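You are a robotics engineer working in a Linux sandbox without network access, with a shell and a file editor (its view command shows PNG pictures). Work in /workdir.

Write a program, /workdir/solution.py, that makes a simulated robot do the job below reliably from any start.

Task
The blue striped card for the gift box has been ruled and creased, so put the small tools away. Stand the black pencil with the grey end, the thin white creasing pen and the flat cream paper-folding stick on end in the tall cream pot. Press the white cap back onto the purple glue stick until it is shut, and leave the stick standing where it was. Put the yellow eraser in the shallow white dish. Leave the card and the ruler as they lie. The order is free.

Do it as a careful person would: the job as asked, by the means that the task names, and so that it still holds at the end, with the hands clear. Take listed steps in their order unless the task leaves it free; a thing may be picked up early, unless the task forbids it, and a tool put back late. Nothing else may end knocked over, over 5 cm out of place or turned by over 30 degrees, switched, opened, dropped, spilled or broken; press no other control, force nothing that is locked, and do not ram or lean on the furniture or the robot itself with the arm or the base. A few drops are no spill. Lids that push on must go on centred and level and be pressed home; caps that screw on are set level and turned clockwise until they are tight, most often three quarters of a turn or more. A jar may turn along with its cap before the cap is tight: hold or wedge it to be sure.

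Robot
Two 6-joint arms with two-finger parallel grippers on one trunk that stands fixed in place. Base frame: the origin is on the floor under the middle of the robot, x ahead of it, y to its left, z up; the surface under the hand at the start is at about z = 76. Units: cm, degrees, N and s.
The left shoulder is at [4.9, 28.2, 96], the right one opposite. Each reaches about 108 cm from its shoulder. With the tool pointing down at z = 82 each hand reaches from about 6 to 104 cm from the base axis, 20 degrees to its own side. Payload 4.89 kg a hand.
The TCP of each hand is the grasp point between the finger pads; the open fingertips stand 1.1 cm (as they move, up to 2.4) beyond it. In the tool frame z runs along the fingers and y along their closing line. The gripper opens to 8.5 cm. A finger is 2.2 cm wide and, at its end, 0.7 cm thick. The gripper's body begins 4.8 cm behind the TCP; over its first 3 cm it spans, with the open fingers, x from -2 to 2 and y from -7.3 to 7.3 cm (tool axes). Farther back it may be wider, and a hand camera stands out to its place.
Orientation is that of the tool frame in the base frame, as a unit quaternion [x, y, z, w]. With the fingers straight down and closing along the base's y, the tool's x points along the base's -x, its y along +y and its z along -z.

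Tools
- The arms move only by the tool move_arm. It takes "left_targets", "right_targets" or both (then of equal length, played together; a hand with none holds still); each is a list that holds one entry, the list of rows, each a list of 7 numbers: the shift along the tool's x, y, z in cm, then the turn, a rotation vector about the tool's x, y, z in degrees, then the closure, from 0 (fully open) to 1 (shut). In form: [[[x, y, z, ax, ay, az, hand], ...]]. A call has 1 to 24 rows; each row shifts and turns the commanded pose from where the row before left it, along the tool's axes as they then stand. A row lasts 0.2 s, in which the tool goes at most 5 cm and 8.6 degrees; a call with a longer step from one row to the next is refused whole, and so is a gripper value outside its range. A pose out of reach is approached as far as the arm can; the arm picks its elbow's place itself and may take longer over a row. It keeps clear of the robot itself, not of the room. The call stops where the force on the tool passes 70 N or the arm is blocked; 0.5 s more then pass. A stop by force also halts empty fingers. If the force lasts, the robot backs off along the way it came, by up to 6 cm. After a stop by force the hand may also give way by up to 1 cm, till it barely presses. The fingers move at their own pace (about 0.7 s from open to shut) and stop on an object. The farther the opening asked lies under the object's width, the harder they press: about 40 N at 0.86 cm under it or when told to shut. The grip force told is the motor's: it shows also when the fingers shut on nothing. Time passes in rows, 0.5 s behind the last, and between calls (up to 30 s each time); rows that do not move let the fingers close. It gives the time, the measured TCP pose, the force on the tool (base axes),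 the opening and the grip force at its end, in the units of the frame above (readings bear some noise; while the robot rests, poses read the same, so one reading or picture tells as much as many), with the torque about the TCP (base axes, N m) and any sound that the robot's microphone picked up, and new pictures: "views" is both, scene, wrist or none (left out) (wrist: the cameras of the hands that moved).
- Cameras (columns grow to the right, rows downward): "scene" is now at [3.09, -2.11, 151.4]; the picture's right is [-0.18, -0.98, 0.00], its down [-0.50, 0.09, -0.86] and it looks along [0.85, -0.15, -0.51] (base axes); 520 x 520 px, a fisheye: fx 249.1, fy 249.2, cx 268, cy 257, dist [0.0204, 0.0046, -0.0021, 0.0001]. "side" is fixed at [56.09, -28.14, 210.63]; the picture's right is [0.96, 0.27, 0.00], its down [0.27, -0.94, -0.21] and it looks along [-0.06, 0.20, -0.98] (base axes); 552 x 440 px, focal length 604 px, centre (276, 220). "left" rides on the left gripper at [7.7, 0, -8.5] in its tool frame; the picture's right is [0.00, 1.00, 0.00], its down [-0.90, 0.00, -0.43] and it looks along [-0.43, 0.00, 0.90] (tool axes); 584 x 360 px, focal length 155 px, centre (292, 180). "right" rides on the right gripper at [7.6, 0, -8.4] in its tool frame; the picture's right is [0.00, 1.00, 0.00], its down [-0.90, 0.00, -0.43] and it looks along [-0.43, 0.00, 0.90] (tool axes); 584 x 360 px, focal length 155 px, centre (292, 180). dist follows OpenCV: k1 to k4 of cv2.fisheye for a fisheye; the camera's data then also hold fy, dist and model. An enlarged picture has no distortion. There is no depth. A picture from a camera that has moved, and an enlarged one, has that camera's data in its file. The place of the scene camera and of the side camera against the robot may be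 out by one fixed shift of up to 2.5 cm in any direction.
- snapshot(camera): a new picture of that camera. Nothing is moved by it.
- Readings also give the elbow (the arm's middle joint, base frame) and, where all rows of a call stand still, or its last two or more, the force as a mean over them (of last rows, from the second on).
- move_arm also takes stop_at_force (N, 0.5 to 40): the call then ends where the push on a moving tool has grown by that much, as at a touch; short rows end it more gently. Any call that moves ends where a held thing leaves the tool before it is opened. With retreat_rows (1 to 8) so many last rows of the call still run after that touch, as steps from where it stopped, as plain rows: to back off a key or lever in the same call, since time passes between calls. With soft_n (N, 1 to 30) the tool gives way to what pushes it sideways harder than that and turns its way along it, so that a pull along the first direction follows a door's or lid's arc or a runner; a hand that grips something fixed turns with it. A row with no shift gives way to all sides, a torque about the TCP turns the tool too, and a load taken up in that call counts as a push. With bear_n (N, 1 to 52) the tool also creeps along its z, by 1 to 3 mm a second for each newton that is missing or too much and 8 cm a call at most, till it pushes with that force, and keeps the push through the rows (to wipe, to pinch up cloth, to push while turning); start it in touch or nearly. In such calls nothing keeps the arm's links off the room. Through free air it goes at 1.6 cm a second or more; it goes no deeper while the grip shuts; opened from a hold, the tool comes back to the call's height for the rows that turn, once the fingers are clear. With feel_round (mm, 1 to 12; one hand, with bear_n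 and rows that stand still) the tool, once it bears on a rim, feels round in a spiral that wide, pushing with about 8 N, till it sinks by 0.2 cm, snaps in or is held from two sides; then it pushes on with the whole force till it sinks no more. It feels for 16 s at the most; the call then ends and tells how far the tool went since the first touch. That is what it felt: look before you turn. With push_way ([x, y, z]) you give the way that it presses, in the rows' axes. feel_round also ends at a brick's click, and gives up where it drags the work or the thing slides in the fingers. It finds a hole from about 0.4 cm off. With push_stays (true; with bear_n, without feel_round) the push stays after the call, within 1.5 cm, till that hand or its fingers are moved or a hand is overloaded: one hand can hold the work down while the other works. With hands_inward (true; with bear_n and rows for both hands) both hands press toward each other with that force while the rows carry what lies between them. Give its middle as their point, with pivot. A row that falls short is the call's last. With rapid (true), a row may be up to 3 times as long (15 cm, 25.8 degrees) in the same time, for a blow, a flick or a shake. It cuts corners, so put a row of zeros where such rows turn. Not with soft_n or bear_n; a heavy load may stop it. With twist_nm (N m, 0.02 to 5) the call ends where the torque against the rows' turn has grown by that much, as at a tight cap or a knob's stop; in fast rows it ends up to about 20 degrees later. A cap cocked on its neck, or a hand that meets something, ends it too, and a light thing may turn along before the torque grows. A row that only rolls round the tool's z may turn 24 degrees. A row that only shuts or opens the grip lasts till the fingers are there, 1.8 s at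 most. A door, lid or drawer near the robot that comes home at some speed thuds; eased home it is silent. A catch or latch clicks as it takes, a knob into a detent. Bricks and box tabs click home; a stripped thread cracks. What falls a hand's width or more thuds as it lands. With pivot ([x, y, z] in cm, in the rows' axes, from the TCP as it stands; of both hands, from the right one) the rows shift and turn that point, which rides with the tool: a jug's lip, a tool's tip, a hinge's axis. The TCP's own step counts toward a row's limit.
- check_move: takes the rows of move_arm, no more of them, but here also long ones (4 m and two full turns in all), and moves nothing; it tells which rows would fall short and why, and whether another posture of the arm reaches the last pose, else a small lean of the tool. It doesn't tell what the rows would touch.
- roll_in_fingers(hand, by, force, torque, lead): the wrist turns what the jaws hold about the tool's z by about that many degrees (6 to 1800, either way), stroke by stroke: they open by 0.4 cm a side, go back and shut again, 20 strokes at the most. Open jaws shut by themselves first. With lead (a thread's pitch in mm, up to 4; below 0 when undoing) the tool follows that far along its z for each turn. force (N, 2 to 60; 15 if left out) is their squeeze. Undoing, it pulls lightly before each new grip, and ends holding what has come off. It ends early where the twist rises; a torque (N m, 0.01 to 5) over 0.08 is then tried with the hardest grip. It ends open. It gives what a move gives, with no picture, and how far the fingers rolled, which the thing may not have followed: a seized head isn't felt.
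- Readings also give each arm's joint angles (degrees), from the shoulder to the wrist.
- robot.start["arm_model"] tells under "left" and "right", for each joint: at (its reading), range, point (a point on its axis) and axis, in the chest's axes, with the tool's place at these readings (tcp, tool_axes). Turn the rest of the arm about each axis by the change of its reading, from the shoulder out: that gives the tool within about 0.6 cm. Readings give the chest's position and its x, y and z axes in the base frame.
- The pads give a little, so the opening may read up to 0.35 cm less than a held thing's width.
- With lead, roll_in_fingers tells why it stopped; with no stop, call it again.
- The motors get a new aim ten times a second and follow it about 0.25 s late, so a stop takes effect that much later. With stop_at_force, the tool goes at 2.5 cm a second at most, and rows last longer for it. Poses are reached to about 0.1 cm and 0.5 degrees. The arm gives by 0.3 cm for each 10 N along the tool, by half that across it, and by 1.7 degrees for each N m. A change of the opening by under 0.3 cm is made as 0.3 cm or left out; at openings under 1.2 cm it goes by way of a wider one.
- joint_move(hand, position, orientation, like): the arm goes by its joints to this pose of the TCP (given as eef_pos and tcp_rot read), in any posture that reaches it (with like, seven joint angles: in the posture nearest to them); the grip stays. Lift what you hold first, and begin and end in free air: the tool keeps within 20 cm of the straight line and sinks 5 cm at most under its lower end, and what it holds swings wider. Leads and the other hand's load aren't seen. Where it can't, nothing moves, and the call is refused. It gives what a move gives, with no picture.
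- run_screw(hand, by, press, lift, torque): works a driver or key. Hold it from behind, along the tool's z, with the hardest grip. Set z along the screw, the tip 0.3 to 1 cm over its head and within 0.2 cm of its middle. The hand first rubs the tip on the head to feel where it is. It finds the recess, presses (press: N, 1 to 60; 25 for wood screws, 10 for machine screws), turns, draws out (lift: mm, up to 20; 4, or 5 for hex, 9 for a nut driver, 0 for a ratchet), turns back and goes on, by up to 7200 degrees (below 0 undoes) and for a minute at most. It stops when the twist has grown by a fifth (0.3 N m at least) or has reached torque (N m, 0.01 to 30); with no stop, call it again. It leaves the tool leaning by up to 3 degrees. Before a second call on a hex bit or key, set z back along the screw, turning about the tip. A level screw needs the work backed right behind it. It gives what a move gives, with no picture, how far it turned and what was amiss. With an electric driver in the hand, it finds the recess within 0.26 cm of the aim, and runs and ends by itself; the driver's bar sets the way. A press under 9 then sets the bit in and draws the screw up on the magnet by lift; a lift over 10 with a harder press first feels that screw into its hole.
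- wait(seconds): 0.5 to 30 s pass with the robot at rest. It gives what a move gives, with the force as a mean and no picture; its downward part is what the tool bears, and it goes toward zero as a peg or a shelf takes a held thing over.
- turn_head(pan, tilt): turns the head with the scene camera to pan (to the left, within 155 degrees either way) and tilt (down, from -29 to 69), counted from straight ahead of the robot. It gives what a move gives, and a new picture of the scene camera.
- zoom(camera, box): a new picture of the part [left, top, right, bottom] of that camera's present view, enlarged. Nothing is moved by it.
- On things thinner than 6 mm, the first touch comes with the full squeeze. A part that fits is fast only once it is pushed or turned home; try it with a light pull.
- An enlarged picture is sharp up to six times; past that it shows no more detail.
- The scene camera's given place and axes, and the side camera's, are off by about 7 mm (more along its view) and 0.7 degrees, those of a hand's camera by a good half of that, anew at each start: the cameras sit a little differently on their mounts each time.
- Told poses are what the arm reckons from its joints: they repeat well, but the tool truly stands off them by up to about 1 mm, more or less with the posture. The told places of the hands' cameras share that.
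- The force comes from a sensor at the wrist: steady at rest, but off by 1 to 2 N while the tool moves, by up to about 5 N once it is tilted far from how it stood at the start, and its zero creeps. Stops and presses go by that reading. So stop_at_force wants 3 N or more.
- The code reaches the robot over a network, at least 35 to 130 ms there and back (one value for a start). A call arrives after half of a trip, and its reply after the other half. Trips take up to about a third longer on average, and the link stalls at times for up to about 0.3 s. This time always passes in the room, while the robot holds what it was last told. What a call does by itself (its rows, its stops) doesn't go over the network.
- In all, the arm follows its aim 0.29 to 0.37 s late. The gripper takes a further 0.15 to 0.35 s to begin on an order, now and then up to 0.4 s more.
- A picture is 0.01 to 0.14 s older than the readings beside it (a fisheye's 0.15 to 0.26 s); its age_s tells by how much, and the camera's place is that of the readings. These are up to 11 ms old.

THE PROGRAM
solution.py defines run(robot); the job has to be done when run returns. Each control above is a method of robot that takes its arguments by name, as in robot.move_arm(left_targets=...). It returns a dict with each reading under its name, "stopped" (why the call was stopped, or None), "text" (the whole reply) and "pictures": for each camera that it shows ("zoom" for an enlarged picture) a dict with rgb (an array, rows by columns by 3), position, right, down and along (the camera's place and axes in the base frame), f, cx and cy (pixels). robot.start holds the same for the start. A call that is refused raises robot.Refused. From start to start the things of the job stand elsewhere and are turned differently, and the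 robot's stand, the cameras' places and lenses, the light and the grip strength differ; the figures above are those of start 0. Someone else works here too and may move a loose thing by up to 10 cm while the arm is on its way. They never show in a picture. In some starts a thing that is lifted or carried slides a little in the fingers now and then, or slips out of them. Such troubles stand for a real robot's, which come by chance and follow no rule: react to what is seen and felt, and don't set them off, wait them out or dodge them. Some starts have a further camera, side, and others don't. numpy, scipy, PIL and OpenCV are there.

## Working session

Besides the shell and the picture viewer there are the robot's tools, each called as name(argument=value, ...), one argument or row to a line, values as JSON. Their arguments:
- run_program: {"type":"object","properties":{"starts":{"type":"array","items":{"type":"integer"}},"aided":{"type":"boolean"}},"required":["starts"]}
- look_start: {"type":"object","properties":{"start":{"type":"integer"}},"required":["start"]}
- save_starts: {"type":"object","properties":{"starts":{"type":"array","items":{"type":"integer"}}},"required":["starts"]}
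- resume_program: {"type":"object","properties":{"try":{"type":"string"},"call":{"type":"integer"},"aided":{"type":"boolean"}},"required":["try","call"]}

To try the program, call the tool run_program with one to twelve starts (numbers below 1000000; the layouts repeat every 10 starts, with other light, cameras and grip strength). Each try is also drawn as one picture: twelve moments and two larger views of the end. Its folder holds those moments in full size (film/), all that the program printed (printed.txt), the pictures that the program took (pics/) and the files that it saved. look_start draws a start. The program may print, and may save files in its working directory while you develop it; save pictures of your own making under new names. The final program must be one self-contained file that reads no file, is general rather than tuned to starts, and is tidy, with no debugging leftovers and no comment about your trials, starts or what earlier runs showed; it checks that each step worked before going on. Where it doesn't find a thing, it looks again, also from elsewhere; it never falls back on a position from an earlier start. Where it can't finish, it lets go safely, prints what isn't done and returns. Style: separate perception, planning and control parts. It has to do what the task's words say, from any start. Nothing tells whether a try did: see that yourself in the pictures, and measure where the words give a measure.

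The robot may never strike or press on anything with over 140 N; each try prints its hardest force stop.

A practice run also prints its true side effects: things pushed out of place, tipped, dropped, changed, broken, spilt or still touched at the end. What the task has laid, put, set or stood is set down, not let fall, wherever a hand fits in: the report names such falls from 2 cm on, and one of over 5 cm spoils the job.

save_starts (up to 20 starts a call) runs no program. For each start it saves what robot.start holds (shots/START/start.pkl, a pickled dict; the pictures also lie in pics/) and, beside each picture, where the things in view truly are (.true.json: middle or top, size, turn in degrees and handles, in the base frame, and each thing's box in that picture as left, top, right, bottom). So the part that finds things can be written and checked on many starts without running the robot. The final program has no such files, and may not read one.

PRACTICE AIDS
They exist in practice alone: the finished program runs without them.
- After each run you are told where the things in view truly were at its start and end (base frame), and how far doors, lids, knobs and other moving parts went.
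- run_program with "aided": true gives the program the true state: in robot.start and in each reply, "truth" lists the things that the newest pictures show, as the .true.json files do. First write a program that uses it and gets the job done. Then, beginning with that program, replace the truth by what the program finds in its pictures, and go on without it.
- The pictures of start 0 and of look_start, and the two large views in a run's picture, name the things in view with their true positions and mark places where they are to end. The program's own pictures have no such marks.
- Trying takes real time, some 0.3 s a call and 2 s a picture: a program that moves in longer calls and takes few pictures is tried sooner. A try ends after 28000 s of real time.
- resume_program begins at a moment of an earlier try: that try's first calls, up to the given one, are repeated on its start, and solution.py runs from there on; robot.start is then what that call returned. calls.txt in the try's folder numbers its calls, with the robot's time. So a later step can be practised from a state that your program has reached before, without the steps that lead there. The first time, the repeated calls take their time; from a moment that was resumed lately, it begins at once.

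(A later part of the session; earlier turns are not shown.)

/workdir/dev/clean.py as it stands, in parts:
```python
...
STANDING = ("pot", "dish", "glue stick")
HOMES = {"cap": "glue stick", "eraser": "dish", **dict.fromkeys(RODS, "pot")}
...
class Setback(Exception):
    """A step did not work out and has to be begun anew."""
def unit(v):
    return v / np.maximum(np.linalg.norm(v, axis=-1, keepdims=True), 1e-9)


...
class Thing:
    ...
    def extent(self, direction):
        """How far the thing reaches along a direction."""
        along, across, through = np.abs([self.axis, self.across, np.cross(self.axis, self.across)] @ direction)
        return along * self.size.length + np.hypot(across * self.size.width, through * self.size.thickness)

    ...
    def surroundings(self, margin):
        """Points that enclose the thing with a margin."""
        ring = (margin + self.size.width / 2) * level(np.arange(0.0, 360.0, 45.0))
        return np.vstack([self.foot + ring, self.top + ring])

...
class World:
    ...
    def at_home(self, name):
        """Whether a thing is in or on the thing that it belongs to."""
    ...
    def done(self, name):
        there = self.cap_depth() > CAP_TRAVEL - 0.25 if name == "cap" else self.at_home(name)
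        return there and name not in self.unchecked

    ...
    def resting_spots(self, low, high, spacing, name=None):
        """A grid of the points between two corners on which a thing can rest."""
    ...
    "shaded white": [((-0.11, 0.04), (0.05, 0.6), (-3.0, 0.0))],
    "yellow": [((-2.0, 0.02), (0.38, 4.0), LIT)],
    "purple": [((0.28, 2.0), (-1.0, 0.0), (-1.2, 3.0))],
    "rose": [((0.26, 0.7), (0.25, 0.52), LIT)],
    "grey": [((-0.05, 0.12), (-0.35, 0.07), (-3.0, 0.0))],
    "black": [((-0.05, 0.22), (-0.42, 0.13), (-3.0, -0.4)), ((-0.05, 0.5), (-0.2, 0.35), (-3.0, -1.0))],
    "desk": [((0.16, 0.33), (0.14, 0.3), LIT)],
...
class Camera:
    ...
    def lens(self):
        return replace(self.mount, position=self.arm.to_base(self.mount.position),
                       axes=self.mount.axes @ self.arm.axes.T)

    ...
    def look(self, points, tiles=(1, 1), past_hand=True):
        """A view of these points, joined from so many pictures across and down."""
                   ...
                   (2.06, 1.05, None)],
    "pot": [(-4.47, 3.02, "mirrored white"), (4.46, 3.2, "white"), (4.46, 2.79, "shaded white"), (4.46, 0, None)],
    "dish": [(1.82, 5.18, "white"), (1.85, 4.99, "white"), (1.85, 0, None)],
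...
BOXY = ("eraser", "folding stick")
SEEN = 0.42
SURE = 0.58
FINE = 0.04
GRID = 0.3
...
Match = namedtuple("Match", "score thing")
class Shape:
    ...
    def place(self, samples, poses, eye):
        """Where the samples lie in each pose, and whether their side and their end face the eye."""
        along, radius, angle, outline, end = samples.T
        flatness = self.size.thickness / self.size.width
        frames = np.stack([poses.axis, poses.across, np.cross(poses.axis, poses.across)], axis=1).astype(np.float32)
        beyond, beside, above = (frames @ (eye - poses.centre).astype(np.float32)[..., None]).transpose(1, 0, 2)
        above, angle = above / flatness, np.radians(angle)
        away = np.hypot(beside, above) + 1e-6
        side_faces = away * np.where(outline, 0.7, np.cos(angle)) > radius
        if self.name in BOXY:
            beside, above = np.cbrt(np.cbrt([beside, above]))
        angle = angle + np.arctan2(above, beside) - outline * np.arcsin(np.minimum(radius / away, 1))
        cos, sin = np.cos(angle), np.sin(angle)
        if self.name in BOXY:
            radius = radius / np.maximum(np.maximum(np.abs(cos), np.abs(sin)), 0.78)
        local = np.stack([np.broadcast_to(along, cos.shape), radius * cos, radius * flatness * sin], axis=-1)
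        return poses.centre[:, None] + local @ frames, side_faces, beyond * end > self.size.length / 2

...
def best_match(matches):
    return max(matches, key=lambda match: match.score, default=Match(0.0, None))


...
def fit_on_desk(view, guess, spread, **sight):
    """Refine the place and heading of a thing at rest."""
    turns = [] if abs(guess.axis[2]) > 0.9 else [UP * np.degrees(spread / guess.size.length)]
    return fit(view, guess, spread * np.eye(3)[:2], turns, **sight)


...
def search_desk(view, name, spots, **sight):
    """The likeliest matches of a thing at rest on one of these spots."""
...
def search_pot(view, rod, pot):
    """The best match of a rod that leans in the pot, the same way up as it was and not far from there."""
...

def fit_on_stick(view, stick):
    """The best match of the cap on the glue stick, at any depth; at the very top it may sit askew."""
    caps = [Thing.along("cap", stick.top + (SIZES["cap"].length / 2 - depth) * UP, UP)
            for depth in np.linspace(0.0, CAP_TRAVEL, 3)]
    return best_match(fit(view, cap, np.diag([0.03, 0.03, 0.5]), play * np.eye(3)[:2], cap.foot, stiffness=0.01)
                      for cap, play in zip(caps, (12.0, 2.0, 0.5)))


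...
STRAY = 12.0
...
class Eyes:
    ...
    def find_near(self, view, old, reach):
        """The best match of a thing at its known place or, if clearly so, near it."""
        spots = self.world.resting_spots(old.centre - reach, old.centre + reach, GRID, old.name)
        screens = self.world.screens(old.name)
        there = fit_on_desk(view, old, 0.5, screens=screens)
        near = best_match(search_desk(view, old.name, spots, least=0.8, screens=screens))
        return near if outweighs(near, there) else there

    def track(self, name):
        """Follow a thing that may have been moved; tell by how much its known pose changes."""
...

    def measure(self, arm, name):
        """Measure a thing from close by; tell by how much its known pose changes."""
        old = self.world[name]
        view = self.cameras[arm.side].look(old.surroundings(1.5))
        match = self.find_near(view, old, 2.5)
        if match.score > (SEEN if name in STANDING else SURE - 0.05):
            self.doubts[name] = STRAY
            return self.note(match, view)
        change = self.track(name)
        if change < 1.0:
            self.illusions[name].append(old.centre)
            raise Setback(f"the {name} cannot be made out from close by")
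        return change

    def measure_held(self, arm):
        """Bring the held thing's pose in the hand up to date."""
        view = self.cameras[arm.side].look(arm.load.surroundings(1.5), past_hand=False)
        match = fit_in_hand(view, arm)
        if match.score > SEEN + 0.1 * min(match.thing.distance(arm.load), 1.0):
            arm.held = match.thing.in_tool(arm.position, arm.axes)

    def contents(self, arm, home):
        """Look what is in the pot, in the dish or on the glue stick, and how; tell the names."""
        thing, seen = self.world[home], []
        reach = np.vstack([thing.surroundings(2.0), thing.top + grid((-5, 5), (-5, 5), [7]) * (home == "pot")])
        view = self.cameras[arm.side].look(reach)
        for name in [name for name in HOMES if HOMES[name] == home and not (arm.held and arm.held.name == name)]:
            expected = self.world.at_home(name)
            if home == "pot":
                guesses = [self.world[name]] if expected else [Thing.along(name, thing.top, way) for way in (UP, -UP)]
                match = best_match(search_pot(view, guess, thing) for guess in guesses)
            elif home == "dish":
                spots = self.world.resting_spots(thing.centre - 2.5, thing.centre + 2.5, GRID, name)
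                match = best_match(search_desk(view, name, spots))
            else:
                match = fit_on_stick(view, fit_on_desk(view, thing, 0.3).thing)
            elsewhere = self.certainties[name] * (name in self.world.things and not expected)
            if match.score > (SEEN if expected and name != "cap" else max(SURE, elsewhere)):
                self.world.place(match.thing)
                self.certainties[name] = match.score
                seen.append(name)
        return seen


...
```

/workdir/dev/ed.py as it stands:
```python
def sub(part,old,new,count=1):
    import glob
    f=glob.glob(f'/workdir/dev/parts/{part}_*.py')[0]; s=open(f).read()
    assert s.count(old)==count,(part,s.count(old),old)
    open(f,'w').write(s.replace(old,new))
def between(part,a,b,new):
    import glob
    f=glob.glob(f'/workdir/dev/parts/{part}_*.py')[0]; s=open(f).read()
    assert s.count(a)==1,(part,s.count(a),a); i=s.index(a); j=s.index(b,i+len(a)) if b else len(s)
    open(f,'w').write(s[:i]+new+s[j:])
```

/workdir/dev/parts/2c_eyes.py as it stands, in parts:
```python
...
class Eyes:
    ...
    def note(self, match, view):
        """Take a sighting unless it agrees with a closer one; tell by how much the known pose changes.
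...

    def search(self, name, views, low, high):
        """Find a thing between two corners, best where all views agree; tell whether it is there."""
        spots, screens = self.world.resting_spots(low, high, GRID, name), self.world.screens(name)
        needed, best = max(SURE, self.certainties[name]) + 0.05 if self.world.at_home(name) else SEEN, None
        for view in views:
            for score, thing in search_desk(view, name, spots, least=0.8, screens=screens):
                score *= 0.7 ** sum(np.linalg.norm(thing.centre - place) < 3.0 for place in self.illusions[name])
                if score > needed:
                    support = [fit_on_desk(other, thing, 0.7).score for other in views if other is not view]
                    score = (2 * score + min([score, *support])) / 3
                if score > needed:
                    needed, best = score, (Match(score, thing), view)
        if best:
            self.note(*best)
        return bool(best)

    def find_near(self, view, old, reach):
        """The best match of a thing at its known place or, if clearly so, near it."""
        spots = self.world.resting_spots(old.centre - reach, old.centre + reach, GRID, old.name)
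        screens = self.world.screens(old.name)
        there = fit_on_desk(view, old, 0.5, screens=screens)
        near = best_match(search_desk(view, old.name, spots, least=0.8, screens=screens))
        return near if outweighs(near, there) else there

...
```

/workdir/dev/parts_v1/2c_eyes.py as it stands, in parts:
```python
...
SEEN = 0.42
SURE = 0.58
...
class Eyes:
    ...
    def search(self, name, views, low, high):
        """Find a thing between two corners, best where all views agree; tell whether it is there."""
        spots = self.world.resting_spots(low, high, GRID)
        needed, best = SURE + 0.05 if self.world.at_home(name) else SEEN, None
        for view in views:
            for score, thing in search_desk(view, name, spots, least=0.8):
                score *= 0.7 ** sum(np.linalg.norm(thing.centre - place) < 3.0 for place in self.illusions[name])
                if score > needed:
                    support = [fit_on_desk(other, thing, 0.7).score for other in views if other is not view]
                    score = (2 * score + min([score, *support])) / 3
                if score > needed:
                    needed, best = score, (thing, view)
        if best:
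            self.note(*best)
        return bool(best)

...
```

```bash
cd /workdir/dev && ls && cat build.sh spy.py data.py e_desk.py show.py rep.py lg.sh v.py
```

```text
a.png
b.png
build.sh
clean.py
colplot.py
cols.py
cols2.pkl
cols2.py
common.py
core.py
core0.py
data.py
e_desk.pkl
e_desk.py
e_held.py
e_survey.pkl
ed.py
f1.txt
f2.txt
fake.py
lg.sh
lib0.py
m_scene.png
m_side.png
mont.py
mounts.pkl
mounts.py
old_truth.py
ov.py
pads.py
padtune.py
parts
parts_v1
rect.py
rep.py
show.py
spy.py
t1.py
t2.py
t_check.py
t_held.py
t_pot.py
t_stick.py
t_survey.py
tune.py
v.py
#!/bin/bash
cd /workdir
cat dev/parts/{0_head,1_things,2a_camera,2b_shapes,2c_eyes,3_planning,4_control,5_job}.py > solution.py
cp solution.py dev/clean.py
for x in "$@"; do cat dev/$x.py >> solution.py; done


import pickle, time, traceback, functools
NAMES={'graphite pencil':'pencil','creasing pen':'pen','paper burnisher':'folding stick','eraser':'eraser','glue stick cap':'cap','glue stick':'glue stick','brush pot':'pot','bead dish':'dish'}
np.set_printoptions(precision=2,suppress=True,linewidth=200)
class Spy:
    def __init__(s,robot):
        s.r=robot; s.start=robot.start; s.Refused=robot.Refused; s.T={}; s.fresh=set(); s.log=[]; s.note(robot.start); s.last=robot.start; s.n=0; s.stack=[]
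    def note(s,r):
        for t in r.get('truth',[]):
            if t['name'] in NAMES: s.T[NAMES[t['name']]]=t; s.fresh.add(NAMES[t['name']])
    def say(s,*a): print(f"{s.n:4d} {s.last.get('clock',0):6.1f}",' '*len(s.stack),*a)
    def __getattr__(s,k):
        def f(**kw):
            r=getattr(s.r,k)(**kw); s.n+=1
            if 'left_eef_pos' in r: s.last=r; s.fresh=set()
            s.note(r)
            if 'heard' in r['text']: s.say('HEARD',[l for l in r['text'].splitlines() if 'heard' in l])
            if r.get('stopped'):
                side='left' if 'left_targets' in kw else 'right'
                s.say('stop:',r['stopped'][:60],np.array(r[side+'_eef_pos']),np.array(r[side+'_wrist_force']))
            if k=='joint_move': s.say('JOINT MOVE')
            return r
        return f
    def err(s,t):
        if t is None or t.name not in s.T: return ''
        e=t.centre-s.T[t.name]['centre']
        return f"err{'' if t.name in s.fresh else '(stale)'} {e}"+(' BIGERR' if np.linalg.norm(e)>1.5 and t.name in s.fresh else '')
SPY=None
def show(v):
    if isinstance(v,Arm): return v.side
    if isinstance(v,Thing): return f"<{v.name} {v.centre} {v.axis} {SPY.err(v)}>"
    if isinstance(v,Match): return f"{v.score:.2f} {show(v.thing)}"
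    if isinstance(v,(float,np.floating)): return f"{v:.2f}"
    if isinstance(v,Grasp): return f"{v.side} {v.pose} gap {v.gap:.1f}"
    if isinstance(v,np.ndarray): return str(v) if v.size<8 else ''
    if isinstance(v,(str,bool,np.bool_,int,Insertion)) or v is None: return str(v)
    if isinstance(v,list) and all(isinstance(x,str) for x in v): return str(v)
    return ''
def traced(f,enter=False,args=True):
    @functools.wraps(f)
    def g(*a,**k):
        head=f.__name__+' '+(' '.join(filter(None,map(show,a))) if args else '')
        if enter: SPY.say(head)
        SPY.stack.append((f.__name__,*[x for x in a if isinstance(x,str)])); t=time.process_time()
        try: r=f(*a,**k)
        finally: SPY.stack.pop()
        if not enter: SPY.say(head,'->',show(r),f"({time.process_time()-t:.1f}s)")
        return r
    return g
for n in 'take_stock inspect pick leave confirm recover bring_out stand_in_pot put_in_dish fit_cap press_cap go'.split(): setattr(Job,n,traced(getattr(Job,n),True))
for n in 'track measure contents scan search'.split(): setattr(Eyes,n,traced(getattr(Eyes,n)))
Job.hook_cap=traced(Job.hook_cap); Eyes.find_near=traced(Eyes.find_near,args=False); Planner.best_grasp=traced(Planner.best_grasp,args=False)
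for n in 'fit_in_hand fit_on_stick search_pot desk_corner colour_cast mount_error'.split(): globals()[n]=traced(globals()[n],args=False)
_sd=search_desk
def search_desk(view,name,*a,**k):
    r=_sd(view,name,*a,**k)
    if SPY.stack[-1][0]!='find_near':
        r2=sorted(r,key=lambda m:-m.score); SPY.say('best',show(best_match(r)),'next',[round(float(m.score),2) for m in r2[1:] if m.thing.distance(r2[0].thing)>2][:1])
    return r
_look=Camera.look
def look(c,*a,**k):
    v=_look(c,*a,**k); arm=c.arm; R=SPY
    R.log.append(dict(tag=R.stack[-1] if R.stack else ('calib',),side=arm.side,png=cv2.imencode('.jpg',v.rgb,[cv2.IMWRITE_JPEG_QUALITY,98,cv2.IMWRITE_JPEG_SAMPLING_FACTOR,cv2.IMWRITE_JPEG_SAMPLING_FACTOR_444])[1],lens=vars(v.lens),cast=v.cast,blockers=c.blockers() if k.get('past_hand',True) else (),truth=dict(R.T),fresh=set(R.fresh),call=R.n,clock=R.last['clock'],
        tool=(arm.position,arm.axes,arm.gap),held=arm.held and vars(arm.held),corner=R.job.world.corner,clutter=R.job.world.clutter.astype('f2'),world={n:vars(t) for n,t in R.job.world.things.items()}))
    return v
Camera.look=look
_init=Job.__init__
def init(s,robot): _init(s,robot); robot.job=s
Job.__init__=init
_run=run
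def run(robot):
    global SPY
    SPY=Spy(robot)
    try: _run(SPY)
    except Exception: print('CRASH',traceback.format_exc())
    SPY.say('END cpu',round(time.process_time()))
    pickle.dump(dict(start=SPY.start,log=SPY.log),open('log.pkl','wb'))
    print(' '*2600)
from core import *
import multiprocessing as mp, os
np.set_printoptions(precision=2,suppress=True,linewidth=200)
def all_logs(pat):
    for run,L in logs(pat):
        m=None if 'blockers' in L['log'][0] else pad_errors(L); cast={}
        for e in L['log']:
            e['m']=m and m[e['side']]; e['id']=run.replace('start','')+':'+str(e['call'])
            e['kind']={'take_stock':'survey','check':'track'}.get(e['tag'][0],e['tag'][0])
            if 'blockers' in e and len(e['blockers'])==0 and e['held']: e['kind']='held'
            if 'cast' not in e:
                if e['kind']=='survey' and e['side'] not in cast: cast[e['side']]=colour_cast(V(e))
                e['cast']=cast.get(e['side'],0)
        c=np.array([e for e in L['log'] if 'cap' in e['truth']][0]['truth']['cap']['centre'][:2]); L['corner']=c-[18,65]
        yield run,L
def V(e): return view_of(e,e['m'],e['kind']!='held')
def _job(a):
    f,run=a; return list(f(*next(all_logs(run))))
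def over(f,pats):
    runs=sorted({d.split('/')[-2] for p in pats.split(',') for d in glob.glob(f'/workdir/runs/{p}*/log.pkl')})
    with mp.Pool(2) as P: return sum(P.map(_job,[(f,r) for r in runs],1),[])
def true_world(e,L):
    w=World(corner=L['corner'])
    for n,t in e['truth'].items(): w.things[n]=from_truth(n,t)
    return w
from data import *
KINDS=sys.argv[2].split(','); NM=sys.argv[3].split(',') if len(sys.argv)>3 else list(SIZES)
def f(run,L):
    S=[e for e in L['log'] if e['kind']=='survey']; keep=S[:2]+S[-2:]; seen=set()
    for e in L['log']:
        if e['kind'] not in KINDS or e['kind']=='survey' and not any(e is k for k in keep): continue
        key=(e['tag'],*e['tool'][0].round(-0).astype(int)//3)
        if e['kind']!='survey' and key in seen: continue
        seen.add(key); v=None; w=true_world(e,L)
        for n in (SIZES if e['kind']=='survey' else [e['tag'][1]]):
            if n not in NM or n not in w.things or e['held'] and e['held']['name']==n: continue
            t=w[n]; lying=e['truth'][n]['foot_top_z'][0]<76.8 and t.centre[2]<81
            if e['kind']!='survey' and not lying: continue
            v=v or V(e); sc=w.screens(n); r={'survey':200,'track':STRAY,'measure':2.5}[e['kind']]
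            c=Thing(**e['world'][n]).centre if e['kind']!='survey' else t.centre
            M=search_desk(v,n,w.resting_spots(c-r,c+r,GRID,n),least=0.8,screens=sc)
            tol=1.0+2*v.lens.doubt(t.centre)
            ok=[lying and np.linalg.norm(m.thing.centre-t.centre)<tol for m in M]
            T=best_match(m for m,o in zip(M,ok) if o); F=best_match(m for m,o in zip(M,ok) if not o)
            there=fit_on_desk(v,t,0.5,screens=sc) if lying else Match(-1,None)
            d=v.lens.position-t.centre; el=np.degrees(np.arcsin(unit(d)[2]))
            vis=v.pixels(np.linspace(t.foot,t.top,9))[2].mean()
            yield dict(id=e['id'],side=e['side'],kind=e['kind'],n=n,lying=lying,T=T,F=F,there=there,el=el,vis=vis,t=t,dist=np.linalg.norm(d),doubt=v.lens.doubt(t.centre))
R=over(f,sys.argv[1]); pickle.dump(R,open('e_desk.pkl','wb'))
for k in KINDS:
    for n in NM:
        r=[x for x in R if x['kind']==k and x['n']==n and x['el']>25]; g=[x for x in r if x['lying'] and x['vis']>.95]
        if not g: continue
        fl=sorted(r,key=lambda x:-x['F'].score)[:2]; lo=sorted(g,key=lambda x:x['T'].score)[:2]
        flip=sum(x['T'].score>.42 and x['T'].thing.axis@x['t'].axis<.9 for x in g)
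        print(k,n,len(g),'T',np.percentile([x['T'].score for x in g],(2,10,50)),'F',np.percentile([x['F'].score for x in r],(50,90,98)),'flip',flip,'lo',*[f"{x['id'][1:]} {x['T'].score:.2f}" for x in lo],'hi',*[f"{x['id'][1:]} {x['F'].score:.2f}/{x['T'].score:.2f}" for x in fl])
from data import *
R=pickle.load(open(sys.argv[1],'rb')); ims=[];lab=[]
for spec in sys.argv[2:]:
    n,k,c=spec.split(':'); r=[x for x in R if x['n']==n and x['el']>25]
    r=sorted(r,key=lambda x:-x['F'].score) if k=='F' else sorted([x for x in r if x['lying'] and x['vis']>.95],key=lambda x:x['there'].score)
    for x in r[:int(c)]:
        a,b=x['id'].split(':')[0].split('_'); L=next(all_logs(f'{a}_start{b}'))[1]; e=[e for e in L['log'] if e['id']==x['id'] and e['side']==x['side']][0]; v=V(e); m=x['F' if k=='F' else 'there']; t=m.thing; S=SHAPES[n]; ex=lambda p:True
        parts=[S.edge_scores(v,t[None],FINE,ex,0.8,())[0],S.colour_scores(v,t[None],ex,())[0],np.mean(S.contrast_scores(v,t[None])),openness(v,t)]
        P=v.lens.project(t.surroundings(3)); lo=np.clip(P.min(0),0,None).astype(int); hi=P.max(0).astype(int); im=v.rgb.copy()
        for q in v.lens.project(np.array([t.foot-.6*t.axis,t.top+.6*t.axis])): cv2.circle(im,tuple(int(u) for u in q),1,(0,255,0),-1)
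        ims.append(im[lo[1]:hi[1],lo[0]:hi[0]]); lab.append(f"{x['id'][1:]} {k} {m.score:.2f}")
        cols={col:np.median(v.tints[v.pixels(S.place(sm,t[None],v.lens.position)[0])[:2]][0],0) for col,sm in S.patches.items()}
        print(lab[-1],np.array(parts),*[f'{c[:5]}{x}' for c,x in cols.items()])
montage(ims,4,320,labels=lab,h=210)
# short report on runs: setbacks, accepted big errors, stops
import sys,glob,re
for d in sorted(glob.glob(f'/workdir/runs/{sys.argv[1]}*')):
    L=open(d+'/printed.txt').read().splitlines(); out=[]; last=''
    for l in L:
        m=re.match(r'\s*(\d+)\s+([\d.]+)\s+(.*)',l)
        if not m:
            if l.strip(): out.append(f'@{last} '+l.strip()[:150])
            continue
        last,t,s=m.groups()
        if s.startswith(('bring_out','press_cap','JOINT','scan')): out.append(f'@{last} '+s[:24])
        if s.startswith('hook_cap'): out.append(f'@{last} hook '+s.split()[3])
        if s.startswith('fit_on_stick'): out.append('on '+s.split()[2]+' z'+s.split(']')[0].split()[-1])
        if s.startswith('HEARD'): out.append(f'@{last} '+s[15:-2])
        k=re.match(r'(track|measure) (.*) -> ([\d.]+|inf)',s)
        if k and float(k[3])>1.5: out.append(f'@{last} {k[1]} {k[2]} {k[3]}')
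        k=re.match(r'(find_near|fit_in_hand|search_pot|fit_on_stick)\s+-> ([\d.]+) <([a-z ]+) .*err \[(.*?)\]',s)
        if k:
            e=sum(float(v)**2 for v in k[4].split())**.5; sc=float(k[2])
            if k[1]=='fit_in_hand' and (sc<.45 or e>.5) or k[1]=='find_near' and sc>.42 and e>1.5 or k[1]=='search_pot' and sc>.56 and e>2.5: out.append(f'@{last} [{k[1]} {k[3]} {sc} e{e:.1f}]')
        if s.startswith('END'): out.append(f'T={t} {s[4:]}')
    print(d.split('/')[-1],'|',' | '.join(out))
#!/bin/bash
# lg.sh RUN_START from to [grep -E pattern]
f=/workdir/runs/${1/_/_start}/printed.txt
awk -v a=$2 -v b=$3 '{if ($1+0>0) n=$1} n>=a && n<=b' $f | grep -E "${4:-.}" | sed -E 's/ +/ /g; s/\([0-9.]+s\)//; s/\[0\. 0\. 1\.\] //; s/stopped in row//; s/ hand\): the force on the tool changed/)/; s/\[ /[/g; s/ \]/]/g' | cut -c1-150
# v.py RUN_START:call[r] ... : show logged views with the world as known after them (r: raw)
from core import *
ims=[];lab=[];C={}
for arg in sys.argv[1:]:
    r,c=arg.split(':'); a,b=r.split('_'); L=C[r]=C.get(r) or next(logs(f'{a}_start{b}'))[1]; raw=c.endswith('r'); c=int(c.strip('r'))
    i=[k for k,e in enumerate(L['log']) if e['call']>=c][0]; e=L['log'][i]; nx=L['log'][min(i+1,len(L['log'])-1)]
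    v=view_of(e); im=v.rgb.copy()
    if not raw:
        for n,t in nx['world'].items(): draw(v,Thing(**t),im)
        if nx['held'] and e['held']: draw(v,Thing(**nx['held']).in_base(*e['tool'][:2]),im,(0,255,255))
    ims.append(im); lab.append(f"{b}:{e['call']} {e['side']} {' '.join(e['tag'])}")
n=len(ims); cols=1 if n==1 else 2 if n<=4 else 3
montage(ims,cols,min(1300//cols,max(700,ims[0].shape[1])),labels=lab,h=None if n==1 else int(1300//cols*.617))
```

```bash
cd /workdir/dev && export OMP_NUM_THREADS=1 OPENBLAS_NUM_THREADS=1 && cp -r parts parts_v2 && cat > /tmp/e1.py <<'EOF'
from ed import *
sub('2b','''        """Where the samples lie in each pose, and whether their side and their end face the eye."""''',
'''        """Where the samples lie in each pose, and whether their side and their end squarely face the eye."""''')
sub('2b','''        side_faces = away * np.where(outline, 0.7, np.cos(angle)) > radius
''','''        side_faces = away * np.where(outline, 0.7, np.cos(angle)) > radius * (1 + np.abs(beyond) * radius / 40)
''')
EOF
python /tmp/e1.py 2>/dev/null || PYTHONPATH=. python /tmp/e1.py; ./build.sh spy; cat core.py; time python e_desk.py 015 measure,track pot,pencil,"glue stick"
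```

```text
import sys,time; sys.path[:0]=['/workdir','/workdir/dev']
from common import *
exec(''.join(open(f'/workdir/dev/parts/{n}.py').read() for n in('0_head','1_things','2a_camera','2b_shapes','2c_eyes')))
cv2.setNumThreads(1)
NAMES={'graphite pencil':'pencil','creasing pen':'pen','paper burnisher':'folding stick','eraser':'eraser','glue stick cap':'cap','glue stick':'glue stick','brush pot':'pot','bead dish':'dish'}
def from_truth(n,t):
    if n in('pot','dish','glue stick','cap'): ax=UP.copy()
    else:
        L=SIZES[n]; h=t['foot_top_z'][1]-t['foot_top_z'][0]
        el=0 if h<L.width+0.25 else np.arcsin(min(1,h/np.hypot(L.length,L.thickness*0.7)))-np.arctan2(L.thickness*0.7,L.length)
        ax=level(t['yaw'])*np.cos(el)+UP*np.sin(el)
    return Thing.along(n,t['centre'],ax)
MOUNTS=pickle.load(open('/workdir/dev/mounts.pkl','rb'))
class FakeArm:
    def __init__(s,e): s.position,s.axes,s.gap=e['tool']; s.held=e['held'] and Thing(**e['held']); s.side=e['side']
    def to_base(s,p): return s.position+np.array(p)@s.axes.T
    load=property(lambda s:s.held.in_base(s.position,s.axes))
def corrected(e,m):
    m=np.r_[m,0,0,0][:6]; L=Pinhole(**e['lens']); A=e['tool'][1]
    return replace(L,position=L.position+A@m[:3],axes=L.axes@A@Rotation.from_rotvec(m[3:],degrees=True).as_matrix().T@A.T)
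def view_of(e,m=None,past=True):
    if 'blockers' in e: return View(rgb(e),Pinhole(**e['lens']),e.get('cast',0),e['blockers'])
    from types import SimpleNamespace as N
    c=Camera.__new__(Camera); c.arm=FakeArm(e); c.other_arm=N(pose=0,kinematics=N(spheres=lambda *a:np.zeros((0,4))))
    return View(rgb(e),corrected(e,m),e.get('cast',0),c.blockers() if past else ())
def on_desk(e,n):
    t=e['truth'].get(n)
    return t and n in e['fresh'] and t['foot_top_z'][0]<76.15 and not (e['held'] and e['held']['name']==n) and (n!='cap' or t['tilt']<5)
def capped(e): return e['truth']['cap']['centre'][2]>82 and not (e['held'] and e['held']['name']=='cap')
def draw(view,t,im=None,col=(0,255,0)):
    im=view.rgb.copy() if im is None else im
    if t is None: return im
    S=SHAPES[t.name]; pts,a,b=S.place(S.edges,t[None],view.lens.position)
    for p in view.lens.project(pts)[a|b]: cv2.circle(im,(int(p[0]),int(p[1])),1,col,-1)
    return im
def pad_errors(L):
    C=[e for e in L['log'] if e['tag'][0]=='calib'][-2:]
    return {e['side']:mount_error(View(rgb(e),Pinhole(**e['lens']),0,()),FakeArm(e)) for e in C}
def attitude(n):
    s=SIZES[n]
    return Thing.along(n,s.length/2*UP,UP) if n in STANDING+('cap',) else Thing.along(n,s.thickness/2*UP,level(0.))
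measure pot 18 T [0.41 0.5  0.7 ] F [0.   0.   0.01] flip 0 lo 15_129:87 0.36 15_130:202 0.50 hi 15_129:107 0.02/0.52 15_121:91 0.00/0.75
measure pencil 8 T [0.5  0.53 0.79] F [0.5  0.72 0.73] flip 0 lo 15_124:266 0.49 15_124:249 0.55 hi 15_125:169 0.73/0.91 15_124:206 0.72/0.89
measure glue stick 6 T [0.77 0.78 0.85] F [0.01 0.07 0.09] flip 0 lo 15_121:51 0.77 15_122:44 0.79 hi 15_125:47 0.09/0.86 15_122:44 0.06/0.79
track pot 36 T [0.37 0.48 0.65] F [0.07 0.15 0.22] flip 0 lo 15_129:88 0.29 15_129:108 0.41 hi 15_121:177 0.24/0.42 15_129:194 0.23/0.36
track pencil 15 T [0.45 0.57 0.78] F [0.35 0.46 0.49] flip 1 lo 15_124:267 0.42 15_124:248 0.52 hi 15_125:165 0.50/0.91 15_125:168 0.47/0.87
track glue stick 47 T [0.21 0.56 0.71] F [0.09 0.19 0.28] flip 0 lo 15_121:31 0.21 15_121:25 0.21 hi 15_130:27 0.29/0.77 15_124:78 0.28/0.65
real	0m33.955s
user	0m59.269s
sys	0m1.209s
```

```bash
cd /workdir/dev && export OMP_NUM_THREADS=1 OPENBLAS_NUM_THREADS=1 && python show.py e_desk.pkl pot:T:8 pencil:T:4
```

```text
15_129:88 T 0.34 [0.88 0.39 1.   0.35] mirro[0.25 0.2  0.07] white[0.02 0.1  0.29] shade[ 0.14  0.38 -0.84]
15_129:87 T 0.36 [0.97 0.37 1.   0.72] mirro[0.24 0.2  0.43] white[0.01 0.1  0.41] shade[ 0.14  0.36 -0.38]
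15_121:177 T 0.41 [0.61 0.67 1.   0.81] mirro[ 0.2   0.28 -0.08] white[ 0.01  0.23 -0.31] shade[-0.05  0.49 -0.79]
15_129:108 T 0.48 [0.83 0.57 1.   0.36] mirro[0.26 0.23 0.04] white[0.02 0.11 0.22] shade[ 0.09  0.33 -0.86]
15_130:202 T 0.49 [0.77 0.64 1.   0.76] mirro[0.29 0.23 0.35] white[0.03 0.11 0.33] shade[ 0.02  0.25 -0.34]
15_125:92 T 0.50 [0.96 0.53 1.   0.75] mirro[0.22 0.23 0.45] white[0.01 0.12 0.33] shade[ 0.09  0.35 -0.32]
15_129:107 T 0.52 [0.97 0.53 1.   0.58] mirro[0.27 0.23 0.31] white[0.01 0.12 0.32] shade[ 0.12  0.34 -0.33]
15_124:155 T 0.52 [0.76 0.69 1.   0.75] mirro[0.21 0.26 0.44] white[0.01 0.12 0.35] shade[ 0.    0.37 -0.21]
15_124:267 T 0.44 [0.78 0.56 1.   1.  ] grey[0.12 0.01 0.23] black[ 0.33  0.11 -0.94] mirro[ 0.12  0.27 -0.44]
15_124:266 T 0.51 [0.87 0.59 1.   1.  ] grey[ 0.07 -0.04  0.16] black[ 0.37  0.1  -1.03] mirro[ 0.07  0.29 -0.3 ]
15_124:248 T 0.56 [0.79 0.72 1.   0.95] grey[ 0.16  0.08 -0.08] black[ 0.34  0.08 -1.07] mirro[ 0.1  0.2 -0.3]
15_124:249 T 0.59 [0.74 0.81 1.   0.86] grey[ 0.06 -0.05 -0.25] black[ 0.29  0.01 -1.13] mirro[ 0.07  0.22 -0.31]
```

View /workdir/dev/a.png

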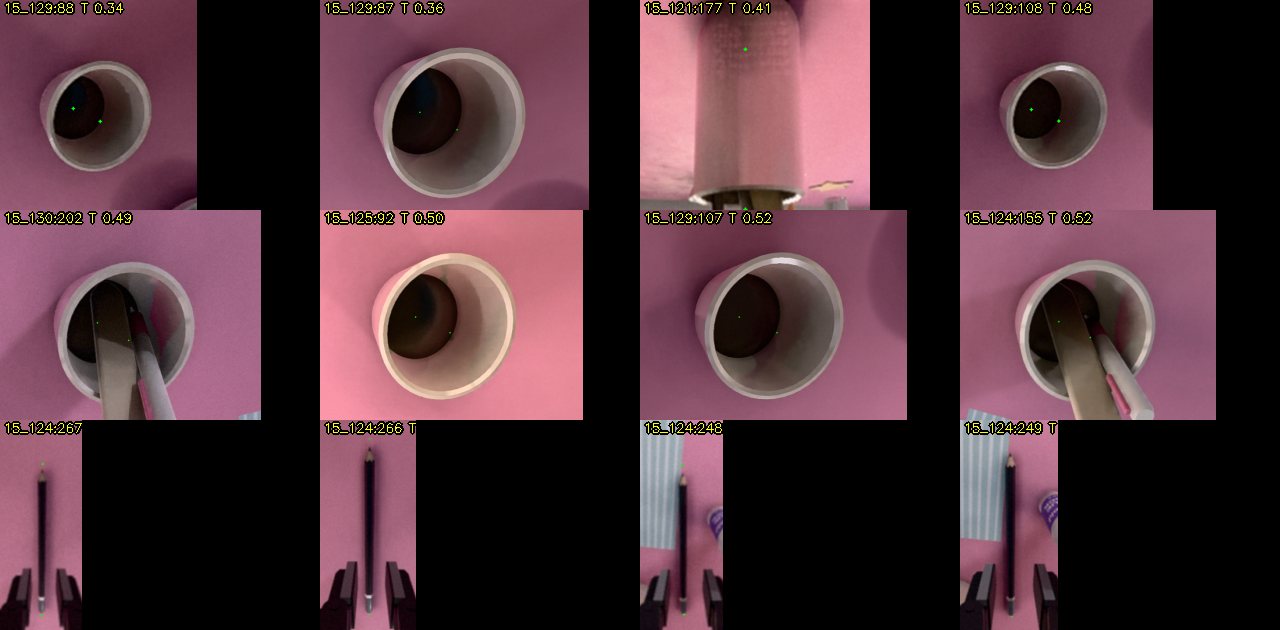

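```bash
cd /workdir/dev && export OMP_NUM_THREADS=1 OPENBLAS_NUM_THREADS=1 PYTHONPATH=. && cat > /tmp/e2.py <<'EOF'
from ed import *
sub('2a','''    "yellow": [''','''    "hollow": [((-0.11, 0.04), (0.05, 0.6), (-3.0, 0.0)), ((0.0, 0.16), (0.26, 0.6), (-3.0, -0.1))],
    "yellow": [''')
sub('2a','''    "grey": [((-0.05, 0.12), (-0.35, 0.07), (-3.0, 0.0))],
    "black": [((-0.05, 0.22), (-0.42, 0.13), (-3.0, -0.4)), ((-0.05, 0.5), (-0.2, 0.35), (-3.0, -1.0))],''',
'''    "grey": [((-0.05, 0.13), (-0.35, 0.07), (-3.0, 0.15))],
    "black": [((-0.05, 0.22), (-0.42, 0.13), (-3.0, -0.4)), ((-0.05, 0.5), (-0.2, 0.35), (-3.0, -0.85))],''')
sub('2b','(4.46, 2.79, "shaded white")','(4.46, 2.79, "hollow")')

# measuring: a standing thing that the wider view confirms is no illusion
between('2c','    def search(self, name','    def find_near','''    def search(self, name, views, low, high):
        """Find a thing between two corners, best where all views agree; tell whether it is there.

        A thing that has been put away and now seems to lie elsewhere has to be checked again.
        """
        spots, screens = self.world.resting_spots(low, high, GRID, name), self.world.screens(name)
        put_away = self.world.done(name)
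        needed, best = SURE if self.world.at_home(name) else SEEN, None
        for view in views:
            for score, thing in search_desk(view, name, spots, least=0.8, screens=screens):
                score *= 0.7 ** sum(np.linalg.norm(thing.centre - place) < 3.0 for place in self.illusions[name])
                if score > needed:
                    support = [fit_on_desk(other, thing, 0.7).score for other in views if other is not view]
                    score = (2 * score + min([score, *support])) / 3
                if score > needed:
                    needed, best = score, (Match(score, thing), view)
        if best and put_away and np.linalg.norm(best[0].thing.centre - self.world[name].centre) > 3.0:
            self.world.unchecked.add(name)
        elif best:
            self.note(*best)
        return bool(best)

''')
EOF
cat ed.py; python /tmp/e2.py; sed -n 88,112p parts/2c_eyes.py
```

```text
def sub(part,old,new,count=1):
    import glob
    f=glob.glob(f'/workdir/dev/parts/{part}_*.py')[0]; s=open(f).read()
    assert s.count(old)==count,(part,s.count(old),old)
    open(f,'w').write(s.replace(old,new))
def between(part,a,b,new):
    import glob
    f=glob.glob(f'/workdir/dev/parts/{part}_*.py')[0]; s=open(f).read()
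    assert s.count(a)==1,(part,s.count(a),a); i=s.index(a); j=s.index(b,i+len(a)) if b else len(s)
    open(f,'w').write(s[:i]+new+s[j:])
    def scan(self, arm, spot, reach):
        """Look for the missing things round a spot."""
        view = self.cameras[arm.side].look(spot + grid((-reach, reach), (-reach, reach), [0]), tiles=(2, 2))
        for name in self.world.missing():
            self.search(name, [view], spot - reach, spot + reach)

    def search(self, name, views, low, high):
        """Find a thing between two corners, best where all views agree; tell whether it is there.

        A thing that has been put away and now seems to lie elsewhere has to be checked again.
        """
        spots, screens = self.world.resting_spots(low, high, GRID, name), self.world.screens(name)
        put_away = self.world.done(name)
        needed, best = SURE if self.world.at_home(name) else SEEN, None
        for view in views:
            for score, thing in search_desk(view, name, spots, least=0.8, screens=screens):
                score *= 0.7 ** sum(np.linalg.norm(thing.centre - place) < 3.0 for place in self.illusions[name])
                if score > needed:
                    support = [fit_on_desk(other, thing, 0.7).score for other in views if other is not view]
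                    score = (2 * score + min([score, *support])) / 3
                if score > needed:
                    needed, best = score, (Match(score, thing), view)
        if best and put_away and np.linalg.norm(best[0].thing.centre - self.world[name].centre) > 3.0:
            self.world.unchecked.add(name)
        elif best:
```

```bash
cd /workdir/dev && export OMP_NUM_THREADS=1 OPENBLAS_NUM_THREADS=1 PYTHONPATH=. && cat > /tmp/e3.py <<'EOF'
from ed import *
sub('2c','needed, best = SURE if self.world.at_home(name) else SEEN, None','needed, best = SURE + 0.05 if self.world.at_home(name) else SEEN, None')
sub('2b','''def fit_on_stick(view, stick):''','''def covers(view, rod, other):
    """Whether a rod's outline takes in the upper part of another rod."""
    normal = unit(np.cross(rod.axis, rod.centre - view.lens.position))
    upper = other.centre + np.outer((2.5, 6.5), other.axis * np.sign(other.axis[2]))
    return np.abs((upper - rod.centre) @ normal).max() < rod.extent(normal) / 2 + 0.1


def fit_on_stick(view, stick):''')
between('2c','    def measure(self, arm, name):','    def measure_held','''    def measure(self, arm, name):
        """Measure a thing from close by; tell by how much its known pose changes."""
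        old = self.world[name]
        view = self.cameras[arm.side].look(old.surroundings(1.5))
        match = self.find_near(view, old, 2.5)
        faint = match.score < (SEEN if name in STANDING else SURE - 0.05)
        change = self.track(name) if faint else 0.0
        if change > 1.0:
            return change
        if faint and match.score < (FAINT if name in STANDING else SURE + SEEN + 0.1 - self.certainties[name]):
            self.illusions[name].append(old.centre)
            raise Setback(f"the {name} cannot be made out from close by")
        self.doubts[name] = STRAY
        return self.note(match, view)

''')
sub('2b','SEEN = 0.42\n','FAINT = 0.28\nSEEN = 0.42\n')
sub('2c','''        for name in [name for name in HOMES if HOMES[name] == home and not (arm.held and arm.held.name == name)]:
            expected''','''        names = [name for name in HOMES if HOMES[name] == home and not (arm.held and arm.held.name == name)]
        for name in sorted(names, key=self.world.at_home, reverse=True):
            expected''')
sub('2c','''                match = best_match(search_pot(view, guess, thing) for guess in guesses)
''','''                match = best_match(search_pot(view, guess, thing) for guess in guesses)
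                if not expected and any(covers(view, self.world[other], match.thing) for other in seen):
                    continue
''')
EOF
python /tmp/e3.py; ./build.sh spy; time python e_desk.py 015,014,013 measure,track
```

```text
Traceback (most recent call last):
  File "/workdir/dev/e_desk.py", line 1, in <module>
    from data import *
  File "/workdir/dev/data.py", line 1, in <module>
    from core import *
  File "/workdir/dev/core.py", line 2, in <module>
    from common import *
  File "/workdir/dev/common.py", line 9, in <module>
    import cv2
ModuleNotFoundError: No module named 'cv2'

real	0m0.148s
user	0m0.121s
sys	0m0.020s
```

```bash
cd /workdir/dev && export OMP_NUM_THREADS=1 OPENBLAS_NUM_THREADS=1 && python - <<'EOF'
from ed import *
between('2c','    def measure(self, arm, name):','    def measure_held','''    def measure(self, arm, name):
        """Measure a thing from close by; tell by how much its known pose changes."""
        old = self.world[name]
        view = self.cameras[arm.side].look(old.surroundings(1.5))
        match = self.find_near(view, old, 2.5)
        if match.score < SURE - 0.05:
            change = self.track(name)
            if change > 1.0:
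                return change
            if name not in STANDING or match.score < FAINT:
                self.illusions[name].append(old.centre)
                raise Setback(f"the {name} cannot be made out from close by")
        self.doubts[name] = STRAY
        return self.note(match, view)

''')
EOF
./build.sh spy; time python e_desk.py 015,014,013 measure,track
```

```text
measure pencil 20 T [0.59 0.67 0.84] F [0.59 0.7  0.73] flip 0 lo 15_124:249 0.58 15_124:266 0.59 hi 15_125:169 0.73/0.91 15_124:206 0.73/0.89
measure pen 17 T [0.63 0.71 0.87] F [0.   0.34 0.36] flip 0 lo 15_122:129 0.60 14_122:567 0.69 hi 14_122:567 0.37/0.69 14_129:232 0.34/0.88
measure folding stick 17 T [0.78 0.79 0.85] F [0.   0.58 0.63] flip 0 lo 14_121:213 0.78 15_125:102 0.78 hi 14_129:201 0.65/0.88 14_125:84 0.58/0.85
measure eraser 17 T [0.7  0.73 0.8 ] F [0. 0. 0.] flip 0 lo 15_124:71 0.70 14_124:142 0.71 hi 13_120:72 0.00/0.81 13_121:171 0.00/0.81
measure cap 16 T [0.74 0.8  0.82] F [0. 0. 0.] flip 0 lo 13_120:31 0.71 14_123:30 0.79 hi 13_120:31 0.00/0.71 13_121:77 0.00/0.85
measure glue stick 20 T [0.76 0.77 0.86] F [0.   0.1  0.18] flip 0 lo 14_121:48 0.76 14_121:61 0.77 hi 13_121:145 0.23/0.00 14_127:60 0.10/0.92
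measure pot 37 T [0.56 0.62 0.79] F [0.   0.03 0.09] flip 0 lo 15_130:202 0.56 14_124:356 0.56 hi 13_121:252 0.11/0.59 14_126:124 0.09/0.76
measure dish 2 T [0.71 0.71 0.71] F [0. 0. 0.] flip 0 lo 14_128:143 0.71 14_122:221 0.72 hi 14_122:221 0.00/0.72 14_128:143 0.00/0.71
track pencil 38 T [0.55 0.7  0.82] F [0.33 0.51 0.54] flip 1 lo 15_124:267 0.52 15_124:248 0.57 hi 14_121:364 0.55/0.84 13_120:162 0.54/0.74
track pen 44 T [0.   0.   0.77] F [0.24 0.35 0.37] flip 0 lo 14_122:279 0.00 14_122:285 0.00 hi 14_123:200 0.38/0.88 14_122:314 0.37/0.00
track folding stick 33 T [0.71 0.79 0.87] F [0. 0. 0.] flip 0 lo 15_125:97 0.61 14_121:212 0.76 hi 13_120:96 0.00/0.88 13_120:99 0.00/0.90
track eraser 42 T [0.69 0.72 0.75] F [0.   0.   0.24] flip 0 lo 14_121:189 0.69 13_121:167 0.69 hi 14_126:64 0.31/0.75 14_129:172 0.23/0.77
track cap 33 T [0.54 0.64 0.71] F [0.1  0.24 0.33] flip 0 lo 15_130:28 0.54 13_120:26 0.55 hi 15_125:26 0.47/0.71 14_126:25 0.25/0.77
track glue stick 119 T [0.17 0.53 0.7 ] F [0.08 0.18 0.28] flip 0 lo 13_121:146 0.00 14_121:28 0.15 hi 15_130:27 0.30/0.78 13_121:146 0.29/0.00
track pot 88 T [0.37 0.51 0.7 ] F [0.08 0.21 0.27] flip 0 lo 14_121:383 0.29 13_121:278 0.35 hi 14_125:91 0.35/0.00 14_123:253 0.29/0.53
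track dish 44 T [0.26 0.35 0.68] F [0.   0.16 0.23] flip 0 lo 14_127:192 0.19 14_127:160 0.27 hi 14_128:222 0.29/0.60 14_122:216 0.26/0.57
real	3m5.715s
user	6m0.306s
sys	0m2.188s
```

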